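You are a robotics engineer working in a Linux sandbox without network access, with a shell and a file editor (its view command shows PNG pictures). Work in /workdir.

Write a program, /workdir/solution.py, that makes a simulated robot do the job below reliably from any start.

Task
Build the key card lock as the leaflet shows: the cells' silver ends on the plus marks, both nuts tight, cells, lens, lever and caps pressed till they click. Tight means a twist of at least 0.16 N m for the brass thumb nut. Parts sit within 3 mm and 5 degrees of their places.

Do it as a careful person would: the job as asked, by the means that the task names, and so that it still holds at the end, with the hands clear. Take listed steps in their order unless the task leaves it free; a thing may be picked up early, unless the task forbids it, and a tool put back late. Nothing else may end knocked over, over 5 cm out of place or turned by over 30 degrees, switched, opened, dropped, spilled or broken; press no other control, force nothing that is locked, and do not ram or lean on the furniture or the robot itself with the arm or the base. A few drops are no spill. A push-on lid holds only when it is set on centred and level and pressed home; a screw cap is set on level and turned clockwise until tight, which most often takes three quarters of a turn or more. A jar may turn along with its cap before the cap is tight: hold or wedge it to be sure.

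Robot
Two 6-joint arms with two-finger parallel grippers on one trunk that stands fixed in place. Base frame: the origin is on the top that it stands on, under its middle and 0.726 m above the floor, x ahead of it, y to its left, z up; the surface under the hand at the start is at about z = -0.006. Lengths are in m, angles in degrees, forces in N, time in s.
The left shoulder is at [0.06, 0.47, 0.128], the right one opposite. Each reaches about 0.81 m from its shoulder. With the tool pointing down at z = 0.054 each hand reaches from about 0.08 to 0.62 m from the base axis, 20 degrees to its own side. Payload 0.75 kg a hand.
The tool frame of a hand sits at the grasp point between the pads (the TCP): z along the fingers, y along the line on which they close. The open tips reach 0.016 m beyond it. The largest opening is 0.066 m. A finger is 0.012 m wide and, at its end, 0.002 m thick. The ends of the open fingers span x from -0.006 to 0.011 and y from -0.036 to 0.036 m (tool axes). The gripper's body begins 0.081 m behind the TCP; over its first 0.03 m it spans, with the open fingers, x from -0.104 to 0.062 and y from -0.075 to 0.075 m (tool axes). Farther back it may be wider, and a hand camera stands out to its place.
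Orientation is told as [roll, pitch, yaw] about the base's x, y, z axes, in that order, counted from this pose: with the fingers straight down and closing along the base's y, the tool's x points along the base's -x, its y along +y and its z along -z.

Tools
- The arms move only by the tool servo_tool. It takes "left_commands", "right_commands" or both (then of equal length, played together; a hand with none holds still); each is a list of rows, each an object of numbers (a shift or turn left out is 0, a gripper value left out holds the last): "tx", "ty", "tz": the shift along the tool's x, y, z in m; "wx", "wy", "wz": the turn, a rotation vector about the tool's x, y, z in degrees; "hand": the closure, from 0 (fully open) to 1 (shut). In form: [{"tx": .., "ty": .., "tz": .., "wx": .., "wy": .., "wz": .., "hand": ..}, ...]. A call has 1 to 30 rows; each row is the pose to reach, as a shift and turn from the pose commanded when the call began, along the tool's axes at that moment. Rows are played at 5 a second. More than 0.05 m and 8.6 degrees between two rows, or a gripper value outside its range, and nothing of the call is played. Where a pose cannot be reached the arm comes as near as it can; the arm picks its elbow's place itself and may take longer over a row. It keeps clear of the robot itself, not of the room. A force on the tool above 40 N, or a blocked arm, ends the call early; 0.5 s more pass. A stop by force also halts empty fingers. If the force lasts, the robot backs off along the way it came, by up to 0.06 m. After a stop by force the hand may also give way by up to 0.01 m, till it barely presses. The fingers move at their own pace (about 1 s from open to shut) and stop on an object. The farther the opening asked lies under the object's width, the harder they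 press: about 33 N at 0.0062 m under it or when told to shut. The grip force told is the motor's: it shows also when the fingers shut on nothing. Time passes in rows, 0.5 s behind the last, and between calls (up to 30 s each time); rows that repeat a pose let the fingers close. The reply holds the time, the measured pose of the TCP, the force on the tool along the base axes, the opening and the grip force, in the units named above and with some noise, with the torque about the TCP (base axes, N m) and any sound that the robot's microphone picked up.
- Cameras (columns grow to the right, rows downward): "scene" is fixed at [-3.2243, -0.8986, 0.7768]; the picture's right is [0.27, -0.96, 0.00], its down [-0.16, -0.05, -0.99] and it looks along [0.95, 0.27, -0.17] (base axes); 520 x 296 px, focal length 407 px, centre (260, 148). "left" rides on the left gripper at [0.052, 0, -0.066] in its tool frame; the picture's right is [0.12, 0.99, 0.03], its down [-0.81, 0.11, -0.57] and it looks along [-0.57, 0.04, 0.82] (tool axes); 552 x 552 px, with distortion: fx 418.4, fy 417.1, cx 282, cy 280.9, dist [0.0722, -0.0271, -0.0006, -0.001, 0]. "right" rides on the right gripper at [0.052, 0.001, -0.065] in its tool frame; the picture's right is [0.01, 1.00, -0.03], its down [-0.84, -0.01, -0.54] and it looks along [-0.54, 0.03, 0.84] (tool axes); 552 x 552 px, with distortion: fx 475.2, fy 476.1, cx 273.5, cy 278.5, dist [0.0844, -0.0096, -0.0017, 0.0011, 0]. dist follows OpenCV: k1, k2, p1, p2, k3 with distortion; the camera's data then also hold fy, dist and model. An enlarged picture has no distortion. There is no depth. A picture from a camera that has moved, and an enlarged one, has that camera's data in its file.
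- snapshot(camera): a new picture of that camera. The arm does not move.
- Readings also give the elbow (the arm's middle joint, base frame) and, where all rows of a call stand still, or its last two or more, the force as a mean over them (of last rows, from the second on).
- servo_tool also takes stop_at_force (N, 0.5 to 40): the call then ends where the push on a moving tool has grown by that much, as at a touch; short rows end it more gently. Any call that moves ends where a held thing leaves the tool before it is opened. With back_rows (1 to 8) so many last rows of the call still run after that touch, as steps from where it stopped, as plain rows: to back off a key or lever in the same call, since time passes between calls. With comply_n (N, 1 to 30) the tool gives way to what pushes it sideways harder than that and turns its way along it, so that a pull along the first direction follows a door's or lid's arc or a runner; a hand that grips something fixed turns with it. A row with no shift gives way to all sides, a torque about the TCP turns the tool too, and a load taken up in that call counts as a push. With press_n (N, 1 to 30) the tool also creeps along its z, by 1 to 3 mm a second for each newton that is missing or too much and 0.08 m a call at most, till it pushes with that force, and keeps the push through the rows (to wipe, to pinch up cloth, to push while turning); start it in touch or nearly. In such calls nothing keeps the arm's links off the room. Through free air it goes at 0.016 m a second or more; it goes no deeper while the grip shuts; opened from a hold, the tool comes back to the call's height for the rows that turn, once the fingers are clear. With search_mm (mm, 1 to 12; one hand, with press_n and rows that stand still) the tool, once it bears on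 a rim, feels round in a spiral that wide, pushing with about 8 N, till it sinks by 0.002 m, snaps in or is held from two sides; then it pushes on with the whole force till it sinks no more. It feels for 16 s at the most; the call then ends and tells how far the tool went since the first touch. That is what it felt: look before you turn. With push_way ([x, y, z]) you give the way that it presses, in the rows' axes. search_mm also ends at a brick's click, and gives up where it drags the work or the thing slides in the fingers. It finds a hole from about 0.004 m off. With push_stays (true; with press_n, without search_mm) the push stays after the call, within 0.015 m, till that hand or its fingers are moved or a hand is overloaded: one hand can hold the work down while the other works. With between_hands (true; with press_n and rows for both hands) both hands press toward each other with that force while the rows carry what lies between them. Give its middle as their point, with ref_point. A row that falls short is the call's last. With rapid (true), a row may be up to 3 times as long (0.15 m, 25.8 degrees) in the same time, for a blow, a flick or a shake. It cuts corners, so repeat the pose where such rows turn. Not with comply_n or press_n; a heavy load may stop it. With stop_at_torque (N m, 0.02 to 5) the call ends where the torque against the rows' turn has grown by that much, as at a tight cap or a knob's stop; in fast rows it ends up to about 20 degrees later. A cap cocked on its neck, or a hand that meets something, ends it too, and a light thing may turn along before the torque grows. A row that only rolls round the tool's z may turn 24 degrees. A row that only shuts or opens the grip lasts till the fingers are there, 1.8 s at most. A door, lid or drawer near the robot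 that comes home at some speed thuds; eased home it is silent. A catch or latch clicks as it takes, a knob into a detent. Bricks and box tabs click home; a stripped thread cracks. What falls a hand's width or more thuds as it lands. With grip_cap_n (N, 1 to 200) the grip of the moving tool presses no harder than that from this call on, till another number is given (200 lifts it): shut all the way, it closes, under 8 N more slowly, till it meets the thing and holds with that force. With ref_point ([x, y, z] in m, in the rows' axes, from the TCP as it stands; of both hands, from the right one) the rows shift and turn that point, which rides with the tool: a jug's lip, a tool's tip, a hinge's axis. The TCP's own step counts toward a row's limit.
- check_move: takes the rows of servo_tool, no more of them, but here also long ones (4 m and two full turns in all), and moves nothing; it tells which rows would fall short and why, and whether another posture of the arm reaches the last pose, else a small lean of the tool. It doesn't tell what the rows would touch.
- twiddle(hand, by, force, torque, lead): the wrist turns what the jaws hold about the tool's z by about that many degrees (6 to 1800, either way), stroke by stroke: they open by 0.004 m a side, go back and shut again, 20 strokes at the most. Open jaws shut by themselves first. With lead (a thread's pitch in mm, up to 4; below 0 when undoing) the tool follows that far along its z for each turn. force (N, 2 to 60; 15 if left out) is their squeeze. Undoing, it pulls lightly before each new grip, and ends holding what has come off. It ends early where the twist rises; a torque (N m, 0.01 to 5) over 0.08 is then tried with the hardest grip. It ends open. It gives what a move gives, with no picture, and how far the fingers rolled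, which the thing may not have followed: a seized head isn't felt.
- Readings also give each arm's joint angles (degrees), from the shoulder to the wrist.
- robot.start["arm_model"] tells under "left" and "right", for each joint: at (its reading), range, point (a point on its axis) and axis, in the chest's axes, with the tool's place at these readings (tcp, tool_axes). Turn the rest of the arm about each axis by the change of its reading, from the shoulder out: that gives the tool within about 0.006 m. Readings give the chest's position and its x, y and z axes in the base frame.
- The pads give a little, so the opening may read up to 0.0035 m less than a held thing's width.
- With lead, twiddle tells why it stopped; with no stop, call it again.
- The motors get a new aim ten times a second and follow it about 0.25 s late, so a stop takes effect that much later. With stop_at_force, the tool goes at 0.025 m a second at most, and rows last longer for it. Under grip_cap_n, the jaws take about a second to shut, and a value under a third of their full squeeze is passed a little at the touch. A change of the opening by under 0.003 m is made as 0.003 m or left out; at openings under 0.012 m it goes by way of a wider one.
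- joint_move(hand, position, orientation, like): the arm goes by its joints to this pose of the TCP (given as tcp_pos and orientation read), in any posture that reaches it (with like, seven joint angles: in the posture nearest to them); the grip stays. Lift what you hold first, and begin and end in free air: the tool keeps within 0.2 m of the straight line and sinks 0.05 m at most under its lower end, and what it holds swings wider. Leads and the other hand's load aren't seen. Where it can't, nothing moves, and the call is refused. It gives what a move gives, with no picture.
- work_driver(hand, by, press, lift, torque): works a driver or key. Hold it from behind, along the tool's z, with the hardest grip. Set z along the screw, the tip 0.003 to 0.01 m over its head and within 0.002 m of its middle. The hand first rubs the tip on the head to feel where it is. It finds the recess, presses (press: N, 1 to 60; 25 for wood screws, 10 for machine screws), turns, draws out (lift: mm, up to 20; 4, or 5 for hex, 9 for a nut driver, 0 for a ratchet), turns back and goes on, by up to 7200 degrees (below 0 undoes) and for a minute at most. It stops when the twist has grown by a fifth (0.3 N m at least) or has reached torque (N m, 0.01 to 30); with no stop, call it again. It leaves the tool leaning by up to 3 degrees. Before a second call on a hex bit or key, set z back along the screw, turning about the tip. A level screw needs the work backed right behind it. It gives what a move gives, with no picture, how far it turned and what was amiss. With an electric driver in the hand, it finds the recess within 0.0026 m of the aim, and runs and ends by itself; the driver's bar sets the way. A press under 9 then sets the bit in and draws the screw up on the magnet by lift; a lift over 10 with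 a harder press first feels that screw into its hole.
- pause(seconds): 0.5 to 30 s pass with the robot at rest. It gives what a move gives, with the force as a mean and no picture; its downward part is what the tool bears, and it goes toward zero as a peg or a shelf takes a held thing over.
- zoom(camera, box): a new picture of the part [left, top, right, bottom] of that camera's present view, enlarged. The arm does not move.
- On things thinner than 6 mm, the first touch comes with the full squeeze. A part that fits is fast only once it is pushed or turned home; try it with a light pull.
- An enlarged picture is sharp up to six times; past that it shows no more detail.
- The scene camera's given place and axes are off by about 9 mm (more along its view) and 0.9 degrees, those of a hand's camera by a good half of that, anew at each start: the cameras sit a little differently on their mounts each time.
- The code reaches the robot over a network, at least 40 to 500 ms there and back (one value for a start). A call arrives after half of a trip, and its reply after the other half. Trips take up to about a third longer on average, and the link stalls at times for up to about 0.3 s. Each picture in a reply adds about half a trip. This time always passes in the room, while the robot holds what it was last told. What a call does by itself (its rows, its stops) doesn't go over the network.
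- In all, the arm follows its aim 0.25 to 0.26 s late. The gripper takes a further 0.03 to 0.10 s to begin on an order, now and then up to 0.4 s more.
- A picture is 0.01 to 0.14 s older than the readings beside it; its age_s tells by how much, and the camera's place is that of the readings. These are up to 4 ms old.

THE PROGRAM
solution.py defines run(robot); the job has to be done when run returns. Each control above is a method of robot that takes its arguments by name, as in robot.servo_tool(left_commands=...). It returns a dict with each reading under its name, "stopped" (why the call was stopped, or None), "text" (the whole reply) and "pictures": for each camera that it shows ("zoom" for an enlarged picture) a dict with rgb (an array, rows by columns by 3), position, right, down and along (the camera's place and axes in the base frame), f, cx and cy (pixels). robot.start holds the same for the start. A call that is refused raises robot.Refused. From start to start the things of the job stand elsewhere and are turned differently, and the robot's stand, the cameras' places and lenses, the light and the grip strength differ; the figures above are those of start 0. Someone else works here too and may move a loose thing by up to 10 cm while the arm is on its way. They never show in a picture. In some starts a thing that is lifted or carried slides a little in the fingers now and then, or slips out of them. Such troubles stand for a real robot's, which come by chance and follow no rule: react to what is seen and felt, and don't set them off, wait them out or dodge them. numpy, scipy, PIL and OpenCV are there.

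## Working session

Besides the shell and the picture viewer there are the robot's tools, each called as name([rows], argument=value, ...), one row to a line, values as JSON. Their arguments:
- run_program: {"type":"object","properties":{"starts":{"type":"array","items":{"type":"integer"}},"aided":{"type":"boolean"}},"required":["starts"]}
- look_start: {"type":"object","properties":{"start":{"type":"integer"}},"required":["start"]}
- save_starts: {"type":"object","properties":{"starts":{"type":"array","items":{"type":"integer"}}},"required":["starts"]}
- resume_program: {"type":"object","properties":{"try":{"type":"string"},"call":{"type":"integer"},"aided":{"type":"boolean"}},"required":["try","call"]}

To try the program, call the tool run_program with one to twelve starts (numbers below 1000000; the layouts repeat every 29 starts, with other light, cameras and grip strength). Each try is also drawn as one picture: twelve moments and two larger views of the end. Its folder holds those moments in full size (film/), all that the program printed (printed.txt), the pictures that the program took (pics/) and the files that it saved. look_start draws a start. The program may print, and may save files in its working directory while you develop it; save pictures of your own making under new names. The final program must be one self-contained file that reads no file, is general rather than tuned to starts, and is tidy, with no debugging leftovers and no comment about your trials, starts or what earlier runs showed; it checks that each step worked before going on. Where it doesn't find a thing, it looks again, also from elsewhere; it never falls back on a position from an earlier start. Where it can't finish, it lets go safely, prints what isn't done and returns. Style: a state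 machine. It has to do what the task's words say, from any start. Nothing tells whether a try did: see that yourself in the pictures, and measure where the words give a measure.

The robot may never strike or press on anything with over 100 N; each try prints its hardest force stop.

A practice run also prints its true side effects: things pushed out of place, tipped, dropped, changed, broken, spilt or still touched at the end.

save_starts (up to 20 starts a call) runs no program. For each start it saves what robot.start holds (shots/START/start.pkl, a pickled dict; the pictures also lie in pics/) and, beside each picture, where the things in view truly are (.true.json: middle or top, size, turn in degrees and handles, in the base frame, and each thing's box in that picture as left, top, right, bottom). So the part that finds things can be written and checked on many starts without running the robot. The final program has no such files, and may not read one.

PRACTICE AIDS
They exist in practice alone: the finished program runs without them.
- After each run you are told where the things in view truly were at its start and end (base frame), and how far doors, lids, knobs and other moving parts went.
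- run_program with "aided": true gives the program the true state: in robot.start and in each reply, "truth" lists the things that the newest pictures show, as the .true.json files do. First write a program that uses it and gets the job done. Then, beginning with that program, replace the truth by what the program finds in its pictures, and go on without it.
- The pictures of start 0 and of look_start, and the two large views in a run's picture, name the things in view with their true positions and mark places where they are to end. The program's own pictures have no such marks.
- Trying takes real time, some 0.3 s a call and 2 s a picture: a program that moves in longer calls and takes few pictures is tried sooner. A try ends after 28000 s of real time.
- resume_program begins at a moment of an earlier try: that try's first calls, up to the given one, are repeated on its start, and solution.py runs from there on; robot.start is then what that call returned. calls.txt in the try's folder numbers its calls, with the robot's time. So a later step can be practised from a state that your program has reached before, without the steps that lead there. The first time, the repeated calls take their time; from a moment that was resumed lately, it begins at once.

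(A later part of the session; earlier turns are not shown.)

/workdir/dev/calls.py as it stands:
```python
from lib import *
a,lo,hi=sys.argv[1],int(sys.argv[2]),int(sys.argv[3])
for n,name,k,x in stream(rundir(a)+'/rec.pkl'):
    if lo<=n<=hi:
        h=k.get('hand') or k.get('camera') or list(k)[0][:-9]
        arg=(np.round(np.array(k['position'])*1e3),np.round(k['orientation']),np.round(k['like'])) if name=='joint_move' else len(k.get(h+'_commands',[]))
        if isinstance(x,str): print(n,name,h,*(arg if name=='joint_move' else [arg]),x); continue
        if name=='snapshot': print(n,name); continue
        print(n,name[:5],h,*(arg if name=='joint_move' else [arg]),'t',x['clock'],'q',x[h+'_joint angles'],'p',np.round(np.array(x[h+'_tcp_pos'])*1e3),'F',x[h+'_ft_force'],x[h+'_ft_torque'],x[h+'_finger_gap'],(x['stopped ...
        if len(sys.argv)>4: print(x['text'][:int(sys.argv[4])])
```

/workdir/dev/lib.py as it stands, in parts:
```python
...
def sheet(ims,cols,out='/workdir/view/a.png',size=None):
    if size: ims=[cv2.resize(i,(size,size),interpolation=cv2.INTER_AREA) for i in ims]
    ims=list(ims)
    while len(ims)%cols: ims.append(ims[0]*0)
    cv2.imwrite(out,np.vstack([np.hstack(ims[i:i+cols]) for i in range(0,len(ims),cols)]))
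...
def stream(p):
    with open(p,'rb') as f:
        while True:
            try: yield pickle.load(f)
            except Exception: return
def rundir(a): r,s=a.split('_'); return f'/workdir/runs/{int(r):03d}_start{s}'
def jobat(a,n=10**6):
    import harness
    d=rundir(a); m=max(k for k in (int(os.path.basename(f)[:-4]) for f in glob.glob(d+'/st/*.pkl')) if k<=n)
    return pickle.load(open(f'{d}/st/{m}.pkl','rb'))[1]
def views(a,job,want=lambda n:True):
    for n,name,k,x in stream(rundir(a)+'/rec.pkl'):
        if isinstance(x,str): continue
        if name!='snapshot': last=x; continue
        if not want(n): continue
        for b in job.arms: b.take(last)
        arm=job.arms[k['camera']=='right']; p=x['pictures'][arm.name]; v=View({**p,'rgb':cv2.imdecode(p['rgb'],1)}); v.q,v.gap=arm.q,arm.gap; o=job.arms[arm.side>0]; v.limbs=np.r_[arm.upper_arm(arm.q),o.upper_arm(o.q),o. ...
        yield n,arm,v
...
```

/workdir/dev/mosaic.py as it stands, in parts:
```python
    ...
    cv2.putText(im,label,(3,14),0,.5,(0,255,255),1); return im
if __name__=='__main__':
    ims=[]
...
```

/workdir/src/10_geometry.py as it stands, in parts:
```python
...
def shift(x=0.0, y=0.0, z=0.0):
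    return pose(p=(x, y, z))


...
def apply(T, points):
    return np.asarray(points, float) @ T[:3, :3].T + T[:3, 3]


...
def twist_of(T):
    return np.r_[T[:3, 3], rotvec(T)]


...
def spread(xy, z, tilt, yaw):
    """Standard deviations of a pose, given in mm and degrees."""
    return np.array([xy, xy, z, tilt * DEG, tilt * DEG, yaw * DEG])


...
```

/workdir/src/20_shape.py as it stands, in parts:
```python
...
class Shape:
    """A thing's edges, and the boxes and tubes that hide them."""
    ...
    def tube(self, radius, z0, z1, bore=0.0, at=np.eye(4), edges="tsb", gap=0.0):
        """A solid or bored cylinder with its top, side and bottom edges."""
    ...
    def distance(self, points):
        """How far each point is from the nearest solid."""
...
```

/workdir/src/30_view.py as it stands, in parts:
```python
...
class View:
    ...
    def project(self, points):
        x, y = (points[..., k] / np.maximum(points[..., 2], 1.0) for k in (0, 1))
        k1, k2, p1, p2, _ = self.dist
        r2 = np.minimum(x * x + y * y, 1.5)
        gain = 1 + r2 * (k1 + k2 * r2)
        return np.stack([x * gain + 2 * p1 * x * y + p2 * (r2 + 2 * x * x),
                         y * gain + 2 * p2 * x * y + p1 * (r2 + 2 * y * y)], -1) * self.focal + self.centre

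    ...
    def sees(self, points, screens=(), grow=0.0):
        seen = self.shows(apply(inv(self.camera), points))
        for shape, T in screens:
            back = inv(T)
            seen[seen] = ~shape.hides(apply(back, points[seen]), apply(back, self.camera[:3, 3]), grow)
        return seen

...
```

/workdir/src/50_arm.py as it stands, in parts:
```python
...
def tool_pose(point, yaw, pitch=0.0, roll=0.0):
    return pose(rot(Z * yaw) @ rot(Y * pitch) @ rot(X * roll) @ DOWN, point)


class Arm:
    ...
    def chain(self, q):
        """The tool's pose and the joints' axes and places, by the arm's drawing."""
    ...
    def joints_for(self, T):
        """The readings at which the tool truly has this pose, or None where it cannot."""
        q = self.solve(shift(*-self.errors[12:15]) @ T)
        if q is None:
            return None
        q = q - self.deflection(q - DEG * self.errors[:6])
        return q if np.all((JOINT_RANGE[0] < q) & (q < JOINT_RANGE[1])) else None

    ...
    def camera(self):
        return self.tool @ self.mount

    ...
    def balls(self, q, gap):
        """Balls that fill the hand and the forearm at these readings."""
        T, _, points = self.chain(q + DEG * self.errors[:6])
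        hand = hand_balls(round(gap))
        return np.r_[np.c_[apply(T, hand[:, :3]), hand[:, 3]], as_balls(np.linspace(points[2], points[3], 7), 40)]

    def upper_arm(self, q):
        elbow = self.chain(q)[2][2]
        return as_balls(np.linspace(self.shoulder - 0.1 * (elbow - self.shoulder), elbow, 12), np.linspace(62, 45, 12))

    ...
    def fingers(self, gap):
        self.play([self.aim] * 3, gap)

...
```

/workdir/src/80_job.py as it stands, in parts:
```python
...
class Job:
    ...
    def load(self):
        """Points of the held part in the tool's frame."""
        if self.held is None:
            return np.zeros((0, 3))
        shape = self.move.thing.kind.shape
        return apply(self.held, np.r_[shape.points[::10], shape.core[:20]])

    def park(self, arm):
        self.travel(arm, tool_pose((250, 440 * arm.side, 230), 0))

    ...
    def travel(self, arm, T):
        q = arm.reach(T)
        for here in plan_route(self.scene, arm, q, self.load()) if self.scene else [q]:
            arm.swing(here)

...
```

```bash
cd /workdir/dev && python calls.py 21_101 174 190 | cut -c1-200; sed -n '/^CHOOSE cover/,$p' ../runs/021_start100/log.txt | grep -vE "route|  # |trim|measured|located" | cut -c1-170
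```

```text
174 joint right [249.  57. 134.] [-1. -6. -3.] [72. 47.  0. 35. -6. 98. 75.] t 294.7 q [72.3, 47.8, 0.0, 34.7, -6.0, 97.8, 74.7] p [250.  55. 126.] F [-2.6, -7.4, -1.3] [0.08, 0.0, -0.02] 0.0203  
175 servo right 3 t 297.2 q [72.3, 47.9, 0.0, 34.5, -5.8, 98.0, 74.6] p [249.  56. 126.] F [-0.2, -1.8, -1.4] [0.04, 0.02, -0.01] 0.066  
176 snapshot
177 joint_move right [ 136. -357.   68.] [ 1.  2. 31.] [ 54. -36.   0. 153.   2.  64.  22.] it found no way there; nothing moved
178 servo right 4 t 300.3 q [72.3, 52.4, 0.0, 20.1, -6.1, 108.1, 73.3] p [250.  55. 155.] F [-1.8, -5.2, -1.7] [0.07, 0.01, 0.03] 0.066  
179 joint_move right [ 134. -354.   68.] [-15.   2.  31.] [ 72. -27.   0. 149. -11.  69.  46.] it found no way there; nothing moved
180 joint_move right [ 132. -360.   68.] [  -1.   -2. -149.] [  55.  -37.    0.  154.    2.   64. -157.] it found no way there; nothing moved
181 joint_move right [ 137. -355.   70.] [ 1. 11. 31.] [ 49. -27.   0. 148.   5.  69.  16.] it found no way there; nothing moved
182 joint_move right [ 130. -357.   67.] [  15.   -2. -149.] [  73.  -27.    0.  150.  -11.   69. -133.] it found no way there; nothing moved
183 joint_move right [ 136. -357.   68.] [ 1.  2. 31.] [ 54. -36.   0. 153.   2.  64.  22.] it found no way there; nothing moved
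184 joint_move right [ 132. -360.   68.] [  -1.   -2. -149.] [  55.  -37.    0.  154.    2.   64. -157.] it found no way there; nothing moved
CHOOSE cover @488 t=727
  plan nut left cost 13 (12,1) gaps 37,30 from [197. 495.] to seat lean 0
INSPECT nut @488 t=727
SETBACK it found no way there; nothing moved
RECOVER nut @490 t=731
CHOOSE nut @491 t=733
  plan nut right cost 15 (0,0) gaps 37,37 from [ 124. -139.] to [130.   0.] lean 0
INSPECT nut @491 t=733
  seen nut 0.58 [0.06 -0.17 2.13 -0.03 0.14 -0. ]
PICK nut @494 t=737
  close 0.60 [-0.31 -0.17 -0.35 0.07 0.14 -0. ]
  glided [0.04 0.33 -0.16]
  landed [0.04 0.33 -0.16]
  gripped 22.00 22.58 [0.11 0.09 -0.54 -0.01 0.16 0.09] [0. 1. 3.5]
  held 0.74 22.00 [-0.11 0.02 0.67 -0.03 0.82 0.09]
SET_DOWN nut @500 t=745
  held 0.70 22.00 [-0.28 0.03 0.71 -0.04 0.94 0.09]
  down [0.12 -0.79 -0.05 0.14 0.15 0.15] [-0.4 -0.7 5.1]
CHOOSE nut @507 t=755
  plan nut left cost 1 (0,1) gaps 37,30 from [130.   0.] to seat lean 0
INSPECT nut @507 t=755
  seen nut 0.59 [0.24 1.4 1.34 -0.09 0.12 -0. ]
PICK nut @510 t=760
  close 0.66 [-0.18 0.09 -0.48 -0.07 0.09 -0. ]
  glided [1.09 -0.13 1.02]
  landed [-0.21 0.06 0.41]
  gripped 22.00 22.58 [0.37 -0.56 0.47 0.42 -0.01 0.23] [-0.2 2.1 -0.1]
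  held 0.69 22.00 [0.32 0.07 1.19 0.44 0.62 0.23]
CARRY nut @518 t=772
  held 0.55 22.00 [0.34 0.09 1.17 0.46 0.44 0.23]
LINE_UP nut @520 t=775
  held 0.66 22.00 [0.39 0.08 1.05 0.49 0.35 0.23]
PUSH nut @524 t=780
  push 2.00 [-1.14 -0.41 10.33] [0.41 0.47 -0.17] [-0.9 1. 0.8] 22.00
  push 2.00 [-1.18 -0.81 8.26] [-0.05 0.18 -0.22] [-3.4 1.6 19.3] 22.00
  push 2.00 [-1.05 -0.71 7.61] [-0.11 0.14 -0.2 ] [-5.3 2.3 21.7] 22.00
  push 4.67 [-1.02 -0.82 7.48] [-0.06 0.03 0.13] [-3.2 1.8 18.7] 22.00
TIGHTEN nut @527 t=786
RECOVER nut @529 t=790
CHECK nut @531 t=793
  sits nut 0.64 [0.08 -0.06 6.4 ] [0.45 0.04 -0. ] False
REGRIP nut @536 t=799
  glided [0.85 -0.6 0.27]
  landed [0.12 -0. -0.26]
  held 0.67 22.60 [-0.16 0.03 -0.12 0.14 0.99 -0.13]
PUSH nut @546 t=814
  push 2.00 [-0.21 -0.22 6.48] [-1.16 0.45 -0.01] [-1.6 1.2 1.4] 22.60
TIGHTEN nut @546 t=814
  glided [0.37 -0.06 0.81]
  landed [0.37 -0.06 0.81]
  stroke False 162.30 [1.14 0.39 2.49] [-0.06, 0.06, 0.0] [3. -1. 0.6] 22.60 19.50
  glided [-0.07 0.13 0.56]
  landed [-0.07 0.13 0.56]
  stroke False 162.49 [0.7 0.71 4.33] [0.02, -0.02, 0.0] [3.2 -1.6 -4.1] 22.20 15.70
  stroke False 162.48 [0.73 0.56 4.56] [0.02, 0.06, 0.03] [1.5 -0.7 -5.2] 22.20 18.90
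  stroke False 162.35 [0.95 0.41 4.52] [0.03, 0.05, 0.06] [1.1 -0.3 -1.1] 22.20 17.90
  glided [0.71 -0.58 1.05]
  landed [-0.52 0.14 0.59]
  stroke False 162.38 [0.45 0.65 4.08] [-0.08, -0.01, 0.01] [1.8 -0.4 -0.6] 22.60 19.50
  stroke True -137.90 [0.68 1.37 3.96] [-0.02, -0.14, -0.01] [-1.8 0.8 1.3] 22.40 18.10
  glided [1.01 -0.13 1.92]
  landed [-0.04 -0.03 1.89]
  tight -149.09 clock: 919.1
left_tcp_pos: [0.3034, 0.248, 0.0705]
left_orientation: [1.9, 1.5, 109.7]
left_ft_force: [0.3, -0.9, 0.1]
left_ft_torque: [-0.02, 0.01, -0.02]
left_finger_gap: 0.022
left_gripper_force: 33.0
left_joint angles: [40.9, 2.2, 0.0, 119.0, 2.9, 58.4, 149.1]
left_elbow: [0.114, 0.4231, 0.4249]
right_tcp_pos: [0.2451, -0.438, 0.229]
right_orientation: [2.0, 1.5, -0.9]
right_ft_force: [0.3, -0.3, -0.2]
right_ft_torque: [0.01, 0.05, 0.02]
right_finger_gap: 0.037
right_gripper_force: 0.2
right_joint angles: [7.5, -31.8, 0.0, 119.1, 2.2, 94.0, 8.6]
right_elbow: [-0.0469, -0.4841, 0.4139]
left joints allow a turn about the tool's z of: [320.0, -20.0]
chest position: [-0.0002, 0.0001, 0.1281]
chest axes: [[1.0, 0.0, 0.0], [0.0, 1.0, 0.0], [0.0, 0.0, 1.0]]
head pan, tilt: [10.6, 57.0]
CHECK nut @584 t=921
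  sits nut 0.58 [0.39 0.47 0.41] [0.22 0.78 0. ] True
CHOOSE nut @590 t=928
  plan nut left cost 14 (12,2) gaps 37,30 from [197. 495.] to seat lean 0
INSPECT nut @590 t=928
SETBACK it found no way there; nothing moved
RECOVER nut @591 t=928
CHOOSE nut @592 t=930
  plan nut left cost 16 (15,2) gaps 37,30 from [197. 495.] to seat lean 0
INSPECT nut @592 t=930
  seen nut 0.67 [-0.06 -0.81 2.84 0.08 0.32 0. ]
PICK nut @594 t=933
SETBACK the left arm stopped: out of reach
RECOVER nut @595 t=935
CHOOSE nut @596 t=936
  plan nut left cost 14 (12,2) gaps 37,30 from [197. 495.] to seat lean 0
INSPECT nut @596 t=936
  seen nut 0.65 [-1.15 0.18 -0.8 0.03 0.25 -0. ]
PICK nut @600 t=942
SETBACK the left arm stopped: out of reach
RECOVER nut @601 t=945
CHOOSE nut @602 t=946
  plan nut left cost 16 (14,2) gaps 37,30 from [198. 494.] to seat lean 0
INSPECT nut @602 t=946
SETBACK it found no way there; nothing moved
RECOVER nut @604 t=948
CHOOSE nut @604 t=948
  plan nut left cost 17 (2,1) gaps 37,37 from [198. 494.] to [130.   0.] lean 10
INSPECT nut @604 t=948
  seen nut 0.71 [-0.4 0.44 -0.33 -0.08 -0.13 -0. ]
PICK nut @607 t=953
  close 0.69 [-0.18 -0.07 -0.1 -0. -0.06 -0. ]
  glided [-0.37 -0.09 0.21]
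  landed [-0.37 -0.09 0.21]
  gripped 22.00 22.58 [-0.28 -0.01 -0.18 0.08 -0.07 0.06] [0.1 0.5 3.4]
RECOVER nut @612 t=960
CHOOSE nut @615 t=965
  plan nut none
SEARCH nut @615 t=965
CHOOSE nut @618 t=968
  plan nut left cost 3 (1,2) gaps 37,30 from [220. 448.] to seat lean 0
INSPECT nut @618 t=968
  seen nut 0.51 [-0.03 -0.71 0.67 0.1 -0.21 -0. ]
PICK nut @620 t=972
  close 0.52 [-0.04 -0.09 -0.88 -0.05 0.01 -0. ]
SETBACK the left arm stopped: out of reach
RECOVER nut @623 t=976
CHOOSE nut @624 t=978
  plan nut left cost 15 (3,2) gaps 37,30 from [220. 447.] to seat lean 0
INSPECT nut @624 t=978
  seen nut 0.44 [0.11 1.5 -0.28 0.06 0.11 0. ]
PICK nut @627 t=981
SETBACK the left arm stopped: out of reach
RECOVER nut @628 t=983
```

```bash
cd /workdir/dev && python calls.py 21_100 590 630 | grep -v snap | cut -c1-190; python - <<'E'
from lib import *
for n,name,k,x in stream(rundir('21_100')+'/rec.pkl'):
    if n in(595,601,623,628): print(n,[l for l in x['text'].splitlines() if 'reach' in l],[a for a in x if 'left' not in a and 'right' not in a])
E
python calls.py 21_100 523 531 | cut -c1-220; cat ../runs/020_start23/printed.txt | cut -c1-200 | head -50
```

```text
591 joint_move left [196. 490.  67.] [   3.   -0. -147.] [ -12.  -37.    0.  154.    3.   62. -160.] it found no way there; nothing moved
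592 servo left 4 t 930.5 q [40.9, -18.7, 0.0, 123.1, 3.2, 67.7, 0.0] p [264. 280. 159.] F [0.2, 0.2, -2.2] [-0.07, -0.04, 0.02] 0.0659  
593 joint left [198. 490.  68.] [ -2.  -2. -12.] [-12. -37.   0. 154.   3.  62. -25.] t 932.6 q [-12.0, -35.8, 0.0, 153.6, 2.9, 62.1, -25.5] p [198. 490.  67.] F [2.7, 0.4, 1.2] [-0.01, 0.1,
595 servo left 4 t 934.9 q [-11.8, -34.2, 0.0, 154.8, 2.9, 59.3, -25.4] p [198. 490.  57.] F [0.4, 0.5, 2.2] [0.0, 0.07, 0.0] 0.037  
596 servo left 4 t 936.4 q [-11.5, -38.0, 0.0, 150.9, 2.8, 67.5, -24.7] p [196. 489.  85.] F [1.4, 0.8, -4.0] [0.03, -0.05, 0.0] 0.037  
597 joint left [199. 488. 141.] [ -2.  -2. -13.] [-12. -43.   0. 142.   3.  80. -25.] t 937.8 q [-11.2, -41.9, 0.0, 142.9, 2.7, 79.4, -24.4] p [196. 488. 134.] F [2.3, 0.0, -3.5] [-0.01, -0.
598 joint left [196. 488.  67.] [  3.   0. 169.] [-11. -36.   0. 153.   3.  63. 156.] t 941.0 q [-11.3, -35.7, 0.0, 153.1, 2.8, 62.9, 155.6] p [198. 488.  69.] F [-0.5, -0.4, 2.5] [0.0, 0.07
599 servo left 3 t 942.4 q [-11.3, -35.7, 0.0, 153.2, 2.8, 62.8, 155.9] p [198. 488.  68.] F [-0.8, -0.2, 3.0] [-0.03, 0.08, -0.01] 0.05  
601 servo left 4 t 944.9 q [-11.2, -33.6, 0.0, 154.9, 2.9, 59.1, 155.9] p [198. 489.  55.] F [-0.4, 0.1, 2.1] [-0.01, 0.08, 0.02] 0.037  
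602 servo left 4 t 946.4 q [-11.0, -37.5, 0.0, 151.2, 2.8, 67.2, 156.0] p [196. 487.  82.] F [1.0, 0.0, -3.6] [0.0, -0.05, 0.0] 0.037  
603 joint left [198. 487. 138.] [  2.   2. 168.] [-11. -42.   0. 142.   3.  80. 156.] t 947.8 q [-10.9, -41.7, 0.0, 143.4, 2.8, 79.1, 156.1] p [195. 486. 131.] F [1.1, -0.5, -2.3] [0.01, -0.
604 joint_move left [197. 488.  66.] [-2.  2. 49.] [-11. -35.   0. 153.   3.  62.  36.] it found no way there; nothing moved
605 joint left [202. 489.  68.] [-2. 11. 19.] [-13. -25.   0. 148.   4.  68.   4.] t 951.1 q [-12.4, -25.8, 0.0, 147.6, 3.7, 68.3, 4.9] p [203. 489.  69.] F [-0.8, -0.4, 2.2] [0.0, 0.08, -0.
606 servo left 3 t 952.6 q [-12.4, -25.7, 0.0, 147.8, 3.7, 67.9, 4.9] p [202. 489.  68.] F [1.3, 0.2, 0.9] [-0.02, 0.07, -0.03] 0.05  
608 servo left 4 t 955.1 q [-12.8, -20.3, 0.0, 151.6, 3.8, 58.8, 4.0] p [202. 491.  36.] F [0.6, -0.3, 0.8] [0.04, 0.04, -0.01] 0.037  
610 servo left 6 t 957.3 q [-12.5, -16.0, 0.0, 153.8, 3.8, 52.1, 4.4] p [201. 491.  14.] F [1.5, -0.7, 2.5] [-0.03, 0.08, 0.0] 0.037  
611 servo left 3 t 958.9 q [-12.5, -15.9, 0.0, 153.8, 3.8, 52.0, 4.3] p [201. 491.  14.] F [0.1, 0.5, 3.4] [-0.02, 0.09, 0.0] 0.022  
612 servo left 5 t 960.5 q [-12.6, -25.3, 0.0, 149.0, 3.6, 66.1, 4.9] p [200. 490.  62.] F [-0.2, -0.1, -2.7] [-0.01, -0.1, 0.03] 0.0 stopped in row 5 (left hand): the held thing left the to
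613 servo left 3 t 961.8 q [-12.5, -25.3, 0.0, 149.0, 3.6, 66.2, 4.9] p [201. 490.  62.] F [-0.2, -0.5, 1.0] [-0.04, 0.11, -0.03] 0.0  
614 servo left 3 t 963.3 q [-12.5, -25.3, 0.0, 149.0, 3.6, 66.2, 4.9] p [201. 490.  62.] F [0.5, 0.1, 0.4] [0.0, 0.06, 0.02] 0.0101  
615 servo left 4 t 964.8 q [-12.6, -29.5, 0.0, 145.0, 3.6, 74.0, 5.3] p [202. 489.  93.] F [-0.7, 0.3, -2.6] [-0.03, -0.1, 0.04] 0.0101  
616 joint left [134. 473. 199.] [-3.  9. 11.] [-10. -51.   0. 135.   3. 105.   2.] t 966.3 q [-10.4, -50.1, 0.0, 135.6, 3.2, 104.6, 2.0] p [133. 473. 194.] F [0.3, 0.7, -1.9] [-0.02, -0.09, 
617 servo left 3 t 968.4 q [-10.4, -50.2, 0.0, 135.4, 3.2, 104.8, 1.8] p [133. 473. 194.] F [-0.1, 0.1, -0.8] [0.05, -0.09, 0.0] 0.0659  
619 joint left [218. 443.  64.] [-2.  1.  4.] [  7. -29.   0. 151.   3.  59.   9.] t 971.9 q [6.6, -30.0, 0.0, 150.5, 2.9, 59.6, 8.7] p [218. 443.  66.] F [-0.1, 0.5, 0.7] [-0.01, 0.07, -0.0
621 servo left 4 t 974.1 q [7.1, -24.5, 0.0, 154.4, 2.6, 50.0, 9.2] p [219. 443.  34.] F [0.5, 0.8, 2.6] [0.01, 0.07, -0.02] 0.037  
623 servo left 6 t 976.2 q [6.8, -20.1, 0.0, 156.2, 2.9, 44.1, 9.0] p [218. 444.  15.] F [0.9, -0.2, 2.6] [0.04, 0.09, -0.03] 0.037  
624 servo left 4 t 977.7 q [7.2, -26.5, 0.0, 153.5, 2.7, 53.3, 9.4] p [216. 443.  43.] F [0.6, -0.1, -2.9] [-0.05, -0.08, -0.01] 0.037  
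625 joint left [223. 442.  72.] [ -1.  -3. -42.] [  7. -31.   0. 150.   3.  60. -36.] t 979.3 q [6.9, -29.9, 0.0, 150.6, 2.8, 59.3, -35.6] p [218. 442.  65.] F [0.8, 0.2, -3.2] [-0.02, -0.07
626 servo left 3 t 980.8 q [6.9, -30.0, 0.0, 150.6, 2.8, 59.5, -35.9] p [217. 442.  65.] F [1.0, -0.2, -3.5] [-0.03, -0.1, 0.01] 0.05  
628 servo left 4 t 983.2 q [6.8, -25.6, 0.0, 153.3, 2.7, 52.5, -36.1] p [219. 444.  42.] F [0.0, -1.6, 1.5] [-0.02, 0.13, 0.06] 0.037  
595 ["left hand out of reach, approached as far as the arm can: row 2 (row 2: the arm would meet the robot's body; short by 0.005 m and 0.0 degrees)"] ['stopped', 'text', 'clock', 'chest position', 'chest axes', 'head pan, tilt', 'truth']
601 ["left hand out of reach, approached as far as the arm can: row 2 (row 2: the arm would meet the robot's body; short by 0.003 m and 0.0 degrees)"] ['stopped', 'text', 'clock', 'chest position', 'chest axes', 'head pan, tilt', 'truth']
623 ["left hand out of reach, approached as far as the arm can: row 6 (row 6: the arm would meet the robot's body; short by 0.004 m and 0.0 degrees)"] ['stopped', 'text', 'clock', 'chest position', 'chest axes', 'head pan, tilt', 'truth']
628 ["left hand out of reach, approached as far as the arm can: row 3 (row 3: the arm would meet the robot's body; short by 0.004 m and 0.0 degrees)"] ['stopped', 'text', 'clock', 'chest position', 'chest axes', 'head pan, tilt', 'truth']
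523 servo left 7 t 778.9 q [40.9, 1.1, 0.0, 117.4, 2.5, 61.1, 80.3] p [304. 248.  84.] F [0.6, -0.9, 0.1] [0.04, 0.03, -0.03] 0.022  
524 servo left 4 t 780.4 q [41.0, 2.2, 0.0, 117.4, 2.7, 61.3, 80.4] p [303. 248.  78.] F [-0.9, 1.0, 0.8] [0.02, 0.04, 0.01] 0.022  
525 servo left 4 t 781.9 q [41.0, 2.1, 0.0, 118.0, 2.9, 60.3, 80.2] p [303. 248.  76.] F [-3.4, 1.6, 19.3] [0.15, 0.12, -0.02] 0.022  
526 servo left 4 t 783.3 q [40.9, 2.1, 0.0, 118.1, 2.9, 60.1, 80.2] p [303. 248.  75.] F [-5.3, 2.3, 21.7] [0.16, 0.15, -0.04] 0.022  
527 servo left 10 t 786.0 q [41.0, 2.1, 0.0, 118.1, 2.8, 60.0, 80.7] p [303. 248.  75.] F [-3.2, 1.8, 18.7] [0.03, 0.1, -0.02] 0.022  
528 servo left 4 t 787.5 q [41.5, 2.4, 0.0, 117.8, 3.4, 57.1, 161.4] p [309. 237.  75.] F [17.9, -22.7, 1.8] [-0.13, -0.09, -0.26] 0.0116  
529 servo left 28 t 789.9 q [42.5, 2.3, 0.0, 117.9, 5.1, 59.4, 90.8] p [295. 234.  75.] F [0.8, 0.1, 1.0] [0.04, 0.06, 0.02] 0.0 stopped in row 7 (left hand): the held thing left the tool;  
530 servo left 3 t 791.4 q [42.5, 2.3, 0.0, 117.9, 5.1, 59.4, 90.8] p [295. 234.  75.] F [-1.1, 2.0, 0.2] [-0.07, -0.05, 0.03] 0.0101  
531 servo left 4 t 792.9 q [42.5, -0.9, 0.0, 114.5, 4.8, 65.4, 91.4] p [296. 234. 110.] F [-0.1, 0.6, -1.6] [-0.04, -0.02, 0.02] 0.0101  
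```

```bash
cd /workdir && cat runs/020_start23/solution.py; cat > solution.py <<'E'
import sys; sys.path.insert(0,'/workdir/dev')
from lib import *
def run(robot):
    job=Job(robot); arm=job.arms[0]; rng=np.random.default_rng(0); out=[]
    job.park(job.arms[1])
    for bearing in (0,-45,-90):
        d=rot(Z*bearing*DEG)@X
        for yaw0 in (-140,-70,0,70,140):
            job.travel(arm,tool_pose(arm.shoulder*(1,1,0)+270*d+110*Z,(bearing+yaw0)*DEG)); gap=rng.choice([30,66]); arm.fingers(gap)
            n=0
            while n<40:
                b=(bearing+rng.uniform(-25,25))*DEG; p=arm.shoulder*(1,1,0)+rng.uniform(105,185)*(rot(Z*b)@X)+Z*rng.choice([rng.uniform(3,25),rng.uniform(3,90)])
                T=tool_pose(p,b+(yaw0+rng.uniform(-35,35))*DEG,rng.uniform(-30,30)*DEG,rng.choice([0,0,15,-15])*DEG); q=arm.joints_for(T)
                if q is None: continue
                n+=1; m=twist_of(inv(arm.chain(arm.aim)[0])@T)/spread(1e3,1e3,1,1)
                r=robot.check_move(left_commands=[dict(zip(("tx","ty","tz","wx","wy","wz"),m.tolist()))]); out.append((q,gap,{k:v for k,v in r.items() if k!='pictures'}))
    pickle.dump(out,open('probe.pkl','wb'))
E
```

```text
import sys
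sys.path.insert(0,'/workdir/dev')
from lib import *
def run(robot):
    arm=Arm(robot,'left'); out=[]
    Arm(robot,'right').swing(arm.solve(tool_pose((250,440,230),0)))
    def probe(tag,TT):
        back=inv(arm.chain(arm.aim)[0])
        rows=[dict(zip(("tx","ty","tz","wx","wy","wz"),(twist_of(back@T)/spread(1e3,1e3,1,1)).tolist())) for T in TT]
        try: r=robot.check_move(left_commands=rows); r={k:v for k,v in r.items() if k!='pictures'}
        except robot.Refused as e: r={'text':'REF '+str(e)}
        out.append((tag,TT,r))
    arm.swing(arm.solve(tool_pose((280,400,120),0)))
    for az in (0,-20,-45,-90):
        for z in (15,70):
            for yaw,lean in ((0,0),(90,0),(45,0),(0,15),(0,30),(150,0)):
                d=rot(Z*az*DEG)@X
                probe(('base',az,z,yaw,lean),[tool_pose((*(arm.shoulder+d*r)[:2],z),(az+yaw)*DEG,lean*DEG) for r in range(220,100,-4)])
    arm.swing(arm.solve(tool_pose((200,100,120),0)))
    for az in (0,45,90):
        for yaw,lean in ((0,0),(90,0),(180,0),(45,0),(0,20)):
            d=rot(Z*az*DEG)@X
            probe(('pole',az,15,yaw,lean),[tool_pose((*(d*r)[:2],15),(az-yaw)*DEG,lean*DEG) for r in range(160,40,-4)])
    pickle.dump(out,open('probe.pkl','wb'))
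```

run_program(starts=[23], aided=true)

```text
start 23: the program ran to its end; ended at 269 s after 631 calls; force stops 0; side effects: none; picture: runs/022_start23/film.png
truly, at the start (base frame, m): lock motor middle [0.514, -0.3, 0.007], turned -111.0 degrees; lock cover middle [0.394, 0.027, 0.015], turned -91.0 degrees; orange lock cell middle [0.579, 0.306, 0.005], turned -2.0 degrees; orange lock cell middle [0.37, 0.23, 0.005], turned 21.0 degrees; brass thumb nut middle [0.389, -0.208, 0.005], turned -26.0 degrees; door lever middle [0.392, -0.287, 0.009], turned -176.0 degrees; card lock leaflet middle [0.586, -0.039, 0.135], turned -91.0 degrees
truly, at the end (base frame, m): lock motor middle [0.514, -0.3, 0.007], turned -111.0 degrees; spring ring middle [0.207, -0.441, 0.004], turned -11.0 degrees; key cylinder middle [0.412, -0.36, 0.009], turned 98.0 degrees; lock cover middle [0.394, 0.027, 0.015], turned -91.0 degrees; orange lock cell middle [0.579, 0.306, 0.005], turned -2.0 degrees; orange lock cell middle [0.37, 0.23, 0.005], turned 21.0 degrees; door lever middle [0.392, -0.287, 0.009], turned -176.0 degrees; carton of blank cards middle [0.487, -0.479, 0.03], turned -46.0 degrees
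```

```bash
cd /workdir/dev && cat > t_probe.py <<'E'
from lib import *
import collections,re
out=pickle.load(open('/workdir/runs/022_start23/probe.pkl','rb'))
print(collections.Counter(re.sub(r'[-\d.]+','#',r['text'])[:150] for q,g,r in out).most_common(8))
job=jobat('21_100'); arm=job.arms[0]; arm.errors=arm.errors*0
D=[(q,g,"robot's body" in r['text']) for q,g,r in out if "robot's body" in r['text'] or 'short' not in r['text']]
bad=np.array([d[2] for d in D]); print(len(D),bad.sum())
B=[arm.balls(q,g)[:-7] for q,g,_ in D]
def cl(p):
    s=Shape().tube(p[0],-15,p[1],at=shift(60,470),edges='').tube(p[2],0,p[3],at=shift(60,470),edges='').box(-150,60+p[4],470-p[5],470+p[5],-15,p[6],'')
    res=[]
    for b,(q,g,_) in zip(B,D):
        u=arm.upper_arm(q); res.append(((s.distance(b[:,:3])-b[:,3]).min(),(norm(b[-30:,None,:3]-u[:,:3],axis=2)-b[-30:,None,3]-u[:,3]).min()))
    return np.array(res)
def rep(p,off):
    c=cl(p); m=np.minimum(c[:,0],c[:,1]-off); print(np.round(p),off,'bad max',np.sort(m[bad])[-6:],'good min',np.percentile(m[~bad],[0,3,10,25]),'good kept',(m[~bad]>np.sort(m[bad])[-2]).mean())
if __name__=='__main__':
    for off in (-99,0,10,20): rep([112,55,80,110,50,50,10],off)
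    c=cl([112,55,80,110,50,50,10])
    for i in np.argsort(-c[:,0]*bad)[:12]:
        q,g,_=D[i]; T=arm.chain(q)[0]; print((q/DEG).round(),g,c[i],round(norm(T[:2,3]-arm.shoulder[:2])),T[2,3].round())
E
python t_probe.py
```

```text
[("left hand would fall short: row # (row #: the arm would meet the robot's body; short by # m and # degrees; no clear posture reaches the last pose from", 398), ('every row is in reach', 186), ('left hand would fall short: row # (row #: joint # at its end (# is at the shoulder); short by # m and # degrees; no clear posture reaches the last pos', 13), ('left hand would fall short: row # (row #: joint # at its end (# is at the shoulder); short by # m and # degrees; another posture of the arm reaches th', 3)]
584 398
[112  55  80 110  50  50  10] -99 bad max [15.12 15.54 17.05 17.61 20.46 22.42] good min [-12.89  -5.25   2.08  10.04] good kept 0.4946236559139785
[112  55  80 110  50  50  10] 0 bad max [13.76 14.52 15.54 17.05 17.61 20.46] good min [-23.62 -12.3   -2.71   8.26] good kept 0.5268817204301075
[112  55  80 110  50  50  10] 10 bad max [12.15 13.76 14.11 17.05 17.61 20.46] good min [-33.62 -21.47  -4.96   5.95] good kept 0.489247311827957
[112  55  80 110  50  50  10] 20 bad max [ 9.39  9.75 13.76 14.71 17.05 20.26] good min [-43.62 -31.47 -13.03  -1.21] good kept 0.3978494623655914
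[  9. -48. 157.   4.  59. 163.] 66 [ 22.42 -40.66] 144 79.0
[ -52.   -9.  150.   24.   52. -137.] 30 [20.46 40.26] 177 12.0
[-69. -22. 144.  -1.  81.  -2.] 30 [17.61 34.71] 121 86.0
[-98. -20. 143.  -9.  73. -82.] 66 [17.05 42.54] 153 77.0
[ 56. -15. 149. -28.  69. -62.] 30 [15.54 24.11] 157 54.0
[-116.  -31.  155.   10.   52.  114.] 30 [15.12 14.52] 161 49.0
[ 35. -20. 144.  -9.  78. 122.] 30 [13.76 37.1 ] 136 79.0
[ -37.  -52.  160.  -11.   56. -146.] 66 [ 13.15 -41.21] 144 78.0
[ -59.  -45.  159.   -6.   53. -155.] 66 [ 12.55 -42.1 ] 147 64.0
[-41. -51. 161.  20.  48. 137.] 66 [ 12.48 -43.93] 174 86.0
[-31. -17. 157.  27.  41.  19.] 30 [12.15 29.39] 179 12.0
[-37. -15. 154. -13.  41. -83.] 30 [10.95 27.06] 179 8.0
```

```bash
cd /workdir/dev && cat > t_probe2.py <<'E'
from t_probe import *
from scipy.optimize import differential_evolution as de
BB=np.array(B); r=norm(BB[...,:2]-(60,470),axis=2); z=BB[...,2]; R=BB[...,3]; up=cl([112,55,80,110,50,50,10])[:,1]
def tube(a,h):
    o=np.stack([r-a,z-h]); return (norm(np.maximum(o,0),axis=0)+np.minimum(o.max(0),0)-R).min(1)
def m(p): return np.min([tube(p[0],p[1]),tube(p[2],p[3]),up-p[4]],0)
def loss(p):
    x=m(p); return (np.log1p(np.exp(np.clip(np.where(bad,x,-x)/2,-30,8)))).sum()
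res=de(loss,[(90,150),(0,110),(50,130),(70,220),(-50,30)],maxiter=40,popsize=10,seed=0); x=m(res.x)
print(res.x,res.fun,np.sort(x[bad])[-10:],np.sort(x[~bad])[:10])
for i in [*np.argsort(-x*bad)[:6],*np.argsort(x*~bad)[:6]]:
    q,g,_=D[i]; T=arm.chain(q)[0]; print(bad[i],(q/DEG).round(),g,x[i].round(),up[i].round(),round(norm(T[:2,3]-arm.shoulder[:2])),T[2,3].round())
E
python t_probe2.py | tail -13
```

```text
[109.71  58.04 106.52  84.41 -19.73] 92.7672183682916 [2.08 2.63 3.05 3.28 3.41 5.15 5.47 5.97 6.13 6.3 ] [-14.31  -9.91  -8.85  -7.32  -5.44  -5.3   -4.93  -4.41  -4.13  -3.88]
True [ 35. -20. 144.  -9.  78. 122.] 30 6.0 37.0 136 79.0
True [ -52.   -9.  150.   24.   52. -137.] 30 6.0 40.0 177 12.0
True [ 56. -15. 149. -28.  69. -62.] 30 6.0 24.0 157 54.0
True [-98. -20. 143.  -9.  73. -82.] 66 5.0 43.0 153 77.0
True [-52. -10. 151. -15.  51. 142.] 30 5.0 39.0 165 9.0
True [-116.  -31.  155.   10.   52.  114.] 30 3.0 15.0 161 49.0
False [-46. -25. 160. -22.  46.  31.] 30 -14.0 6.0 151 20.0
False [-33. -19. 156.   1.  45.  19.] 30 -10.0 29.0 154 11.0
False [ -48.  -14.  155.  -13.   51. -131.] 66 -9.0 0.0 139 7.0
False [-96. -15. 153.   9.  56. 130.] 30 -7.0 15.0 135 16.0
False [-84. -17. 153.  -6.  59. 163.] 30 -5.0 -11.0 132 25.0
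False [-100.  -12.  152.   -3.   50.  -10.] 30 -5.0 39.0 151 7.0
```

```bash
cd /workdir/dev && cat > t_wall.py <<'E'
from lib import *
ims=[]
for a in '21_100 21_103 16_28 16_0'.split():
    n0=min(k for k in (int(os.path.basename(f)[:-4]) for f in glob.glob(rundir(a)+'/st/*.pkl')) if k>0); job=jobat(a,n0); sc=job.scene
    x,z=np.arange(-1100,-400,2),np.arange(200,-200,-2)
    P=apply(sc.lock,np.stack(np.meshgrid(x,[465],z,indexing='ij'),-1).reshape(-1,3))
    Q=apply(sc.lock,np.linspace((-900,465,0),(-650,465,0),20))
    V=sorted((v for n,_,v in views(a,job,lambda n:45<n<=n0)),key=lambda v:-v.sees(Q).sum())[:3]
    for v in V:
        C=np.zeros((len(P),3),np.uint8); s=v.sees(P); u,w=v.project(apply(inv(v.camera),P[s])).T; C[s]=v.rgb[w.astype(int),u.astype(int)][:,::-1]
        im=np.ascontiguousarray(C.reshape(len(x),len(z),3).transpose(1,0,2)); im[::5,::50]=(0,0,255); cv2.putText(im,a+str(apply(inv(sc.lock),v.camera[:3,3]).round()),(3,14),0,.5,(0,255,255),1); ims.append(im)
sheet(ims,3)
E
python t_wall.py
```

```text
(no output)
```

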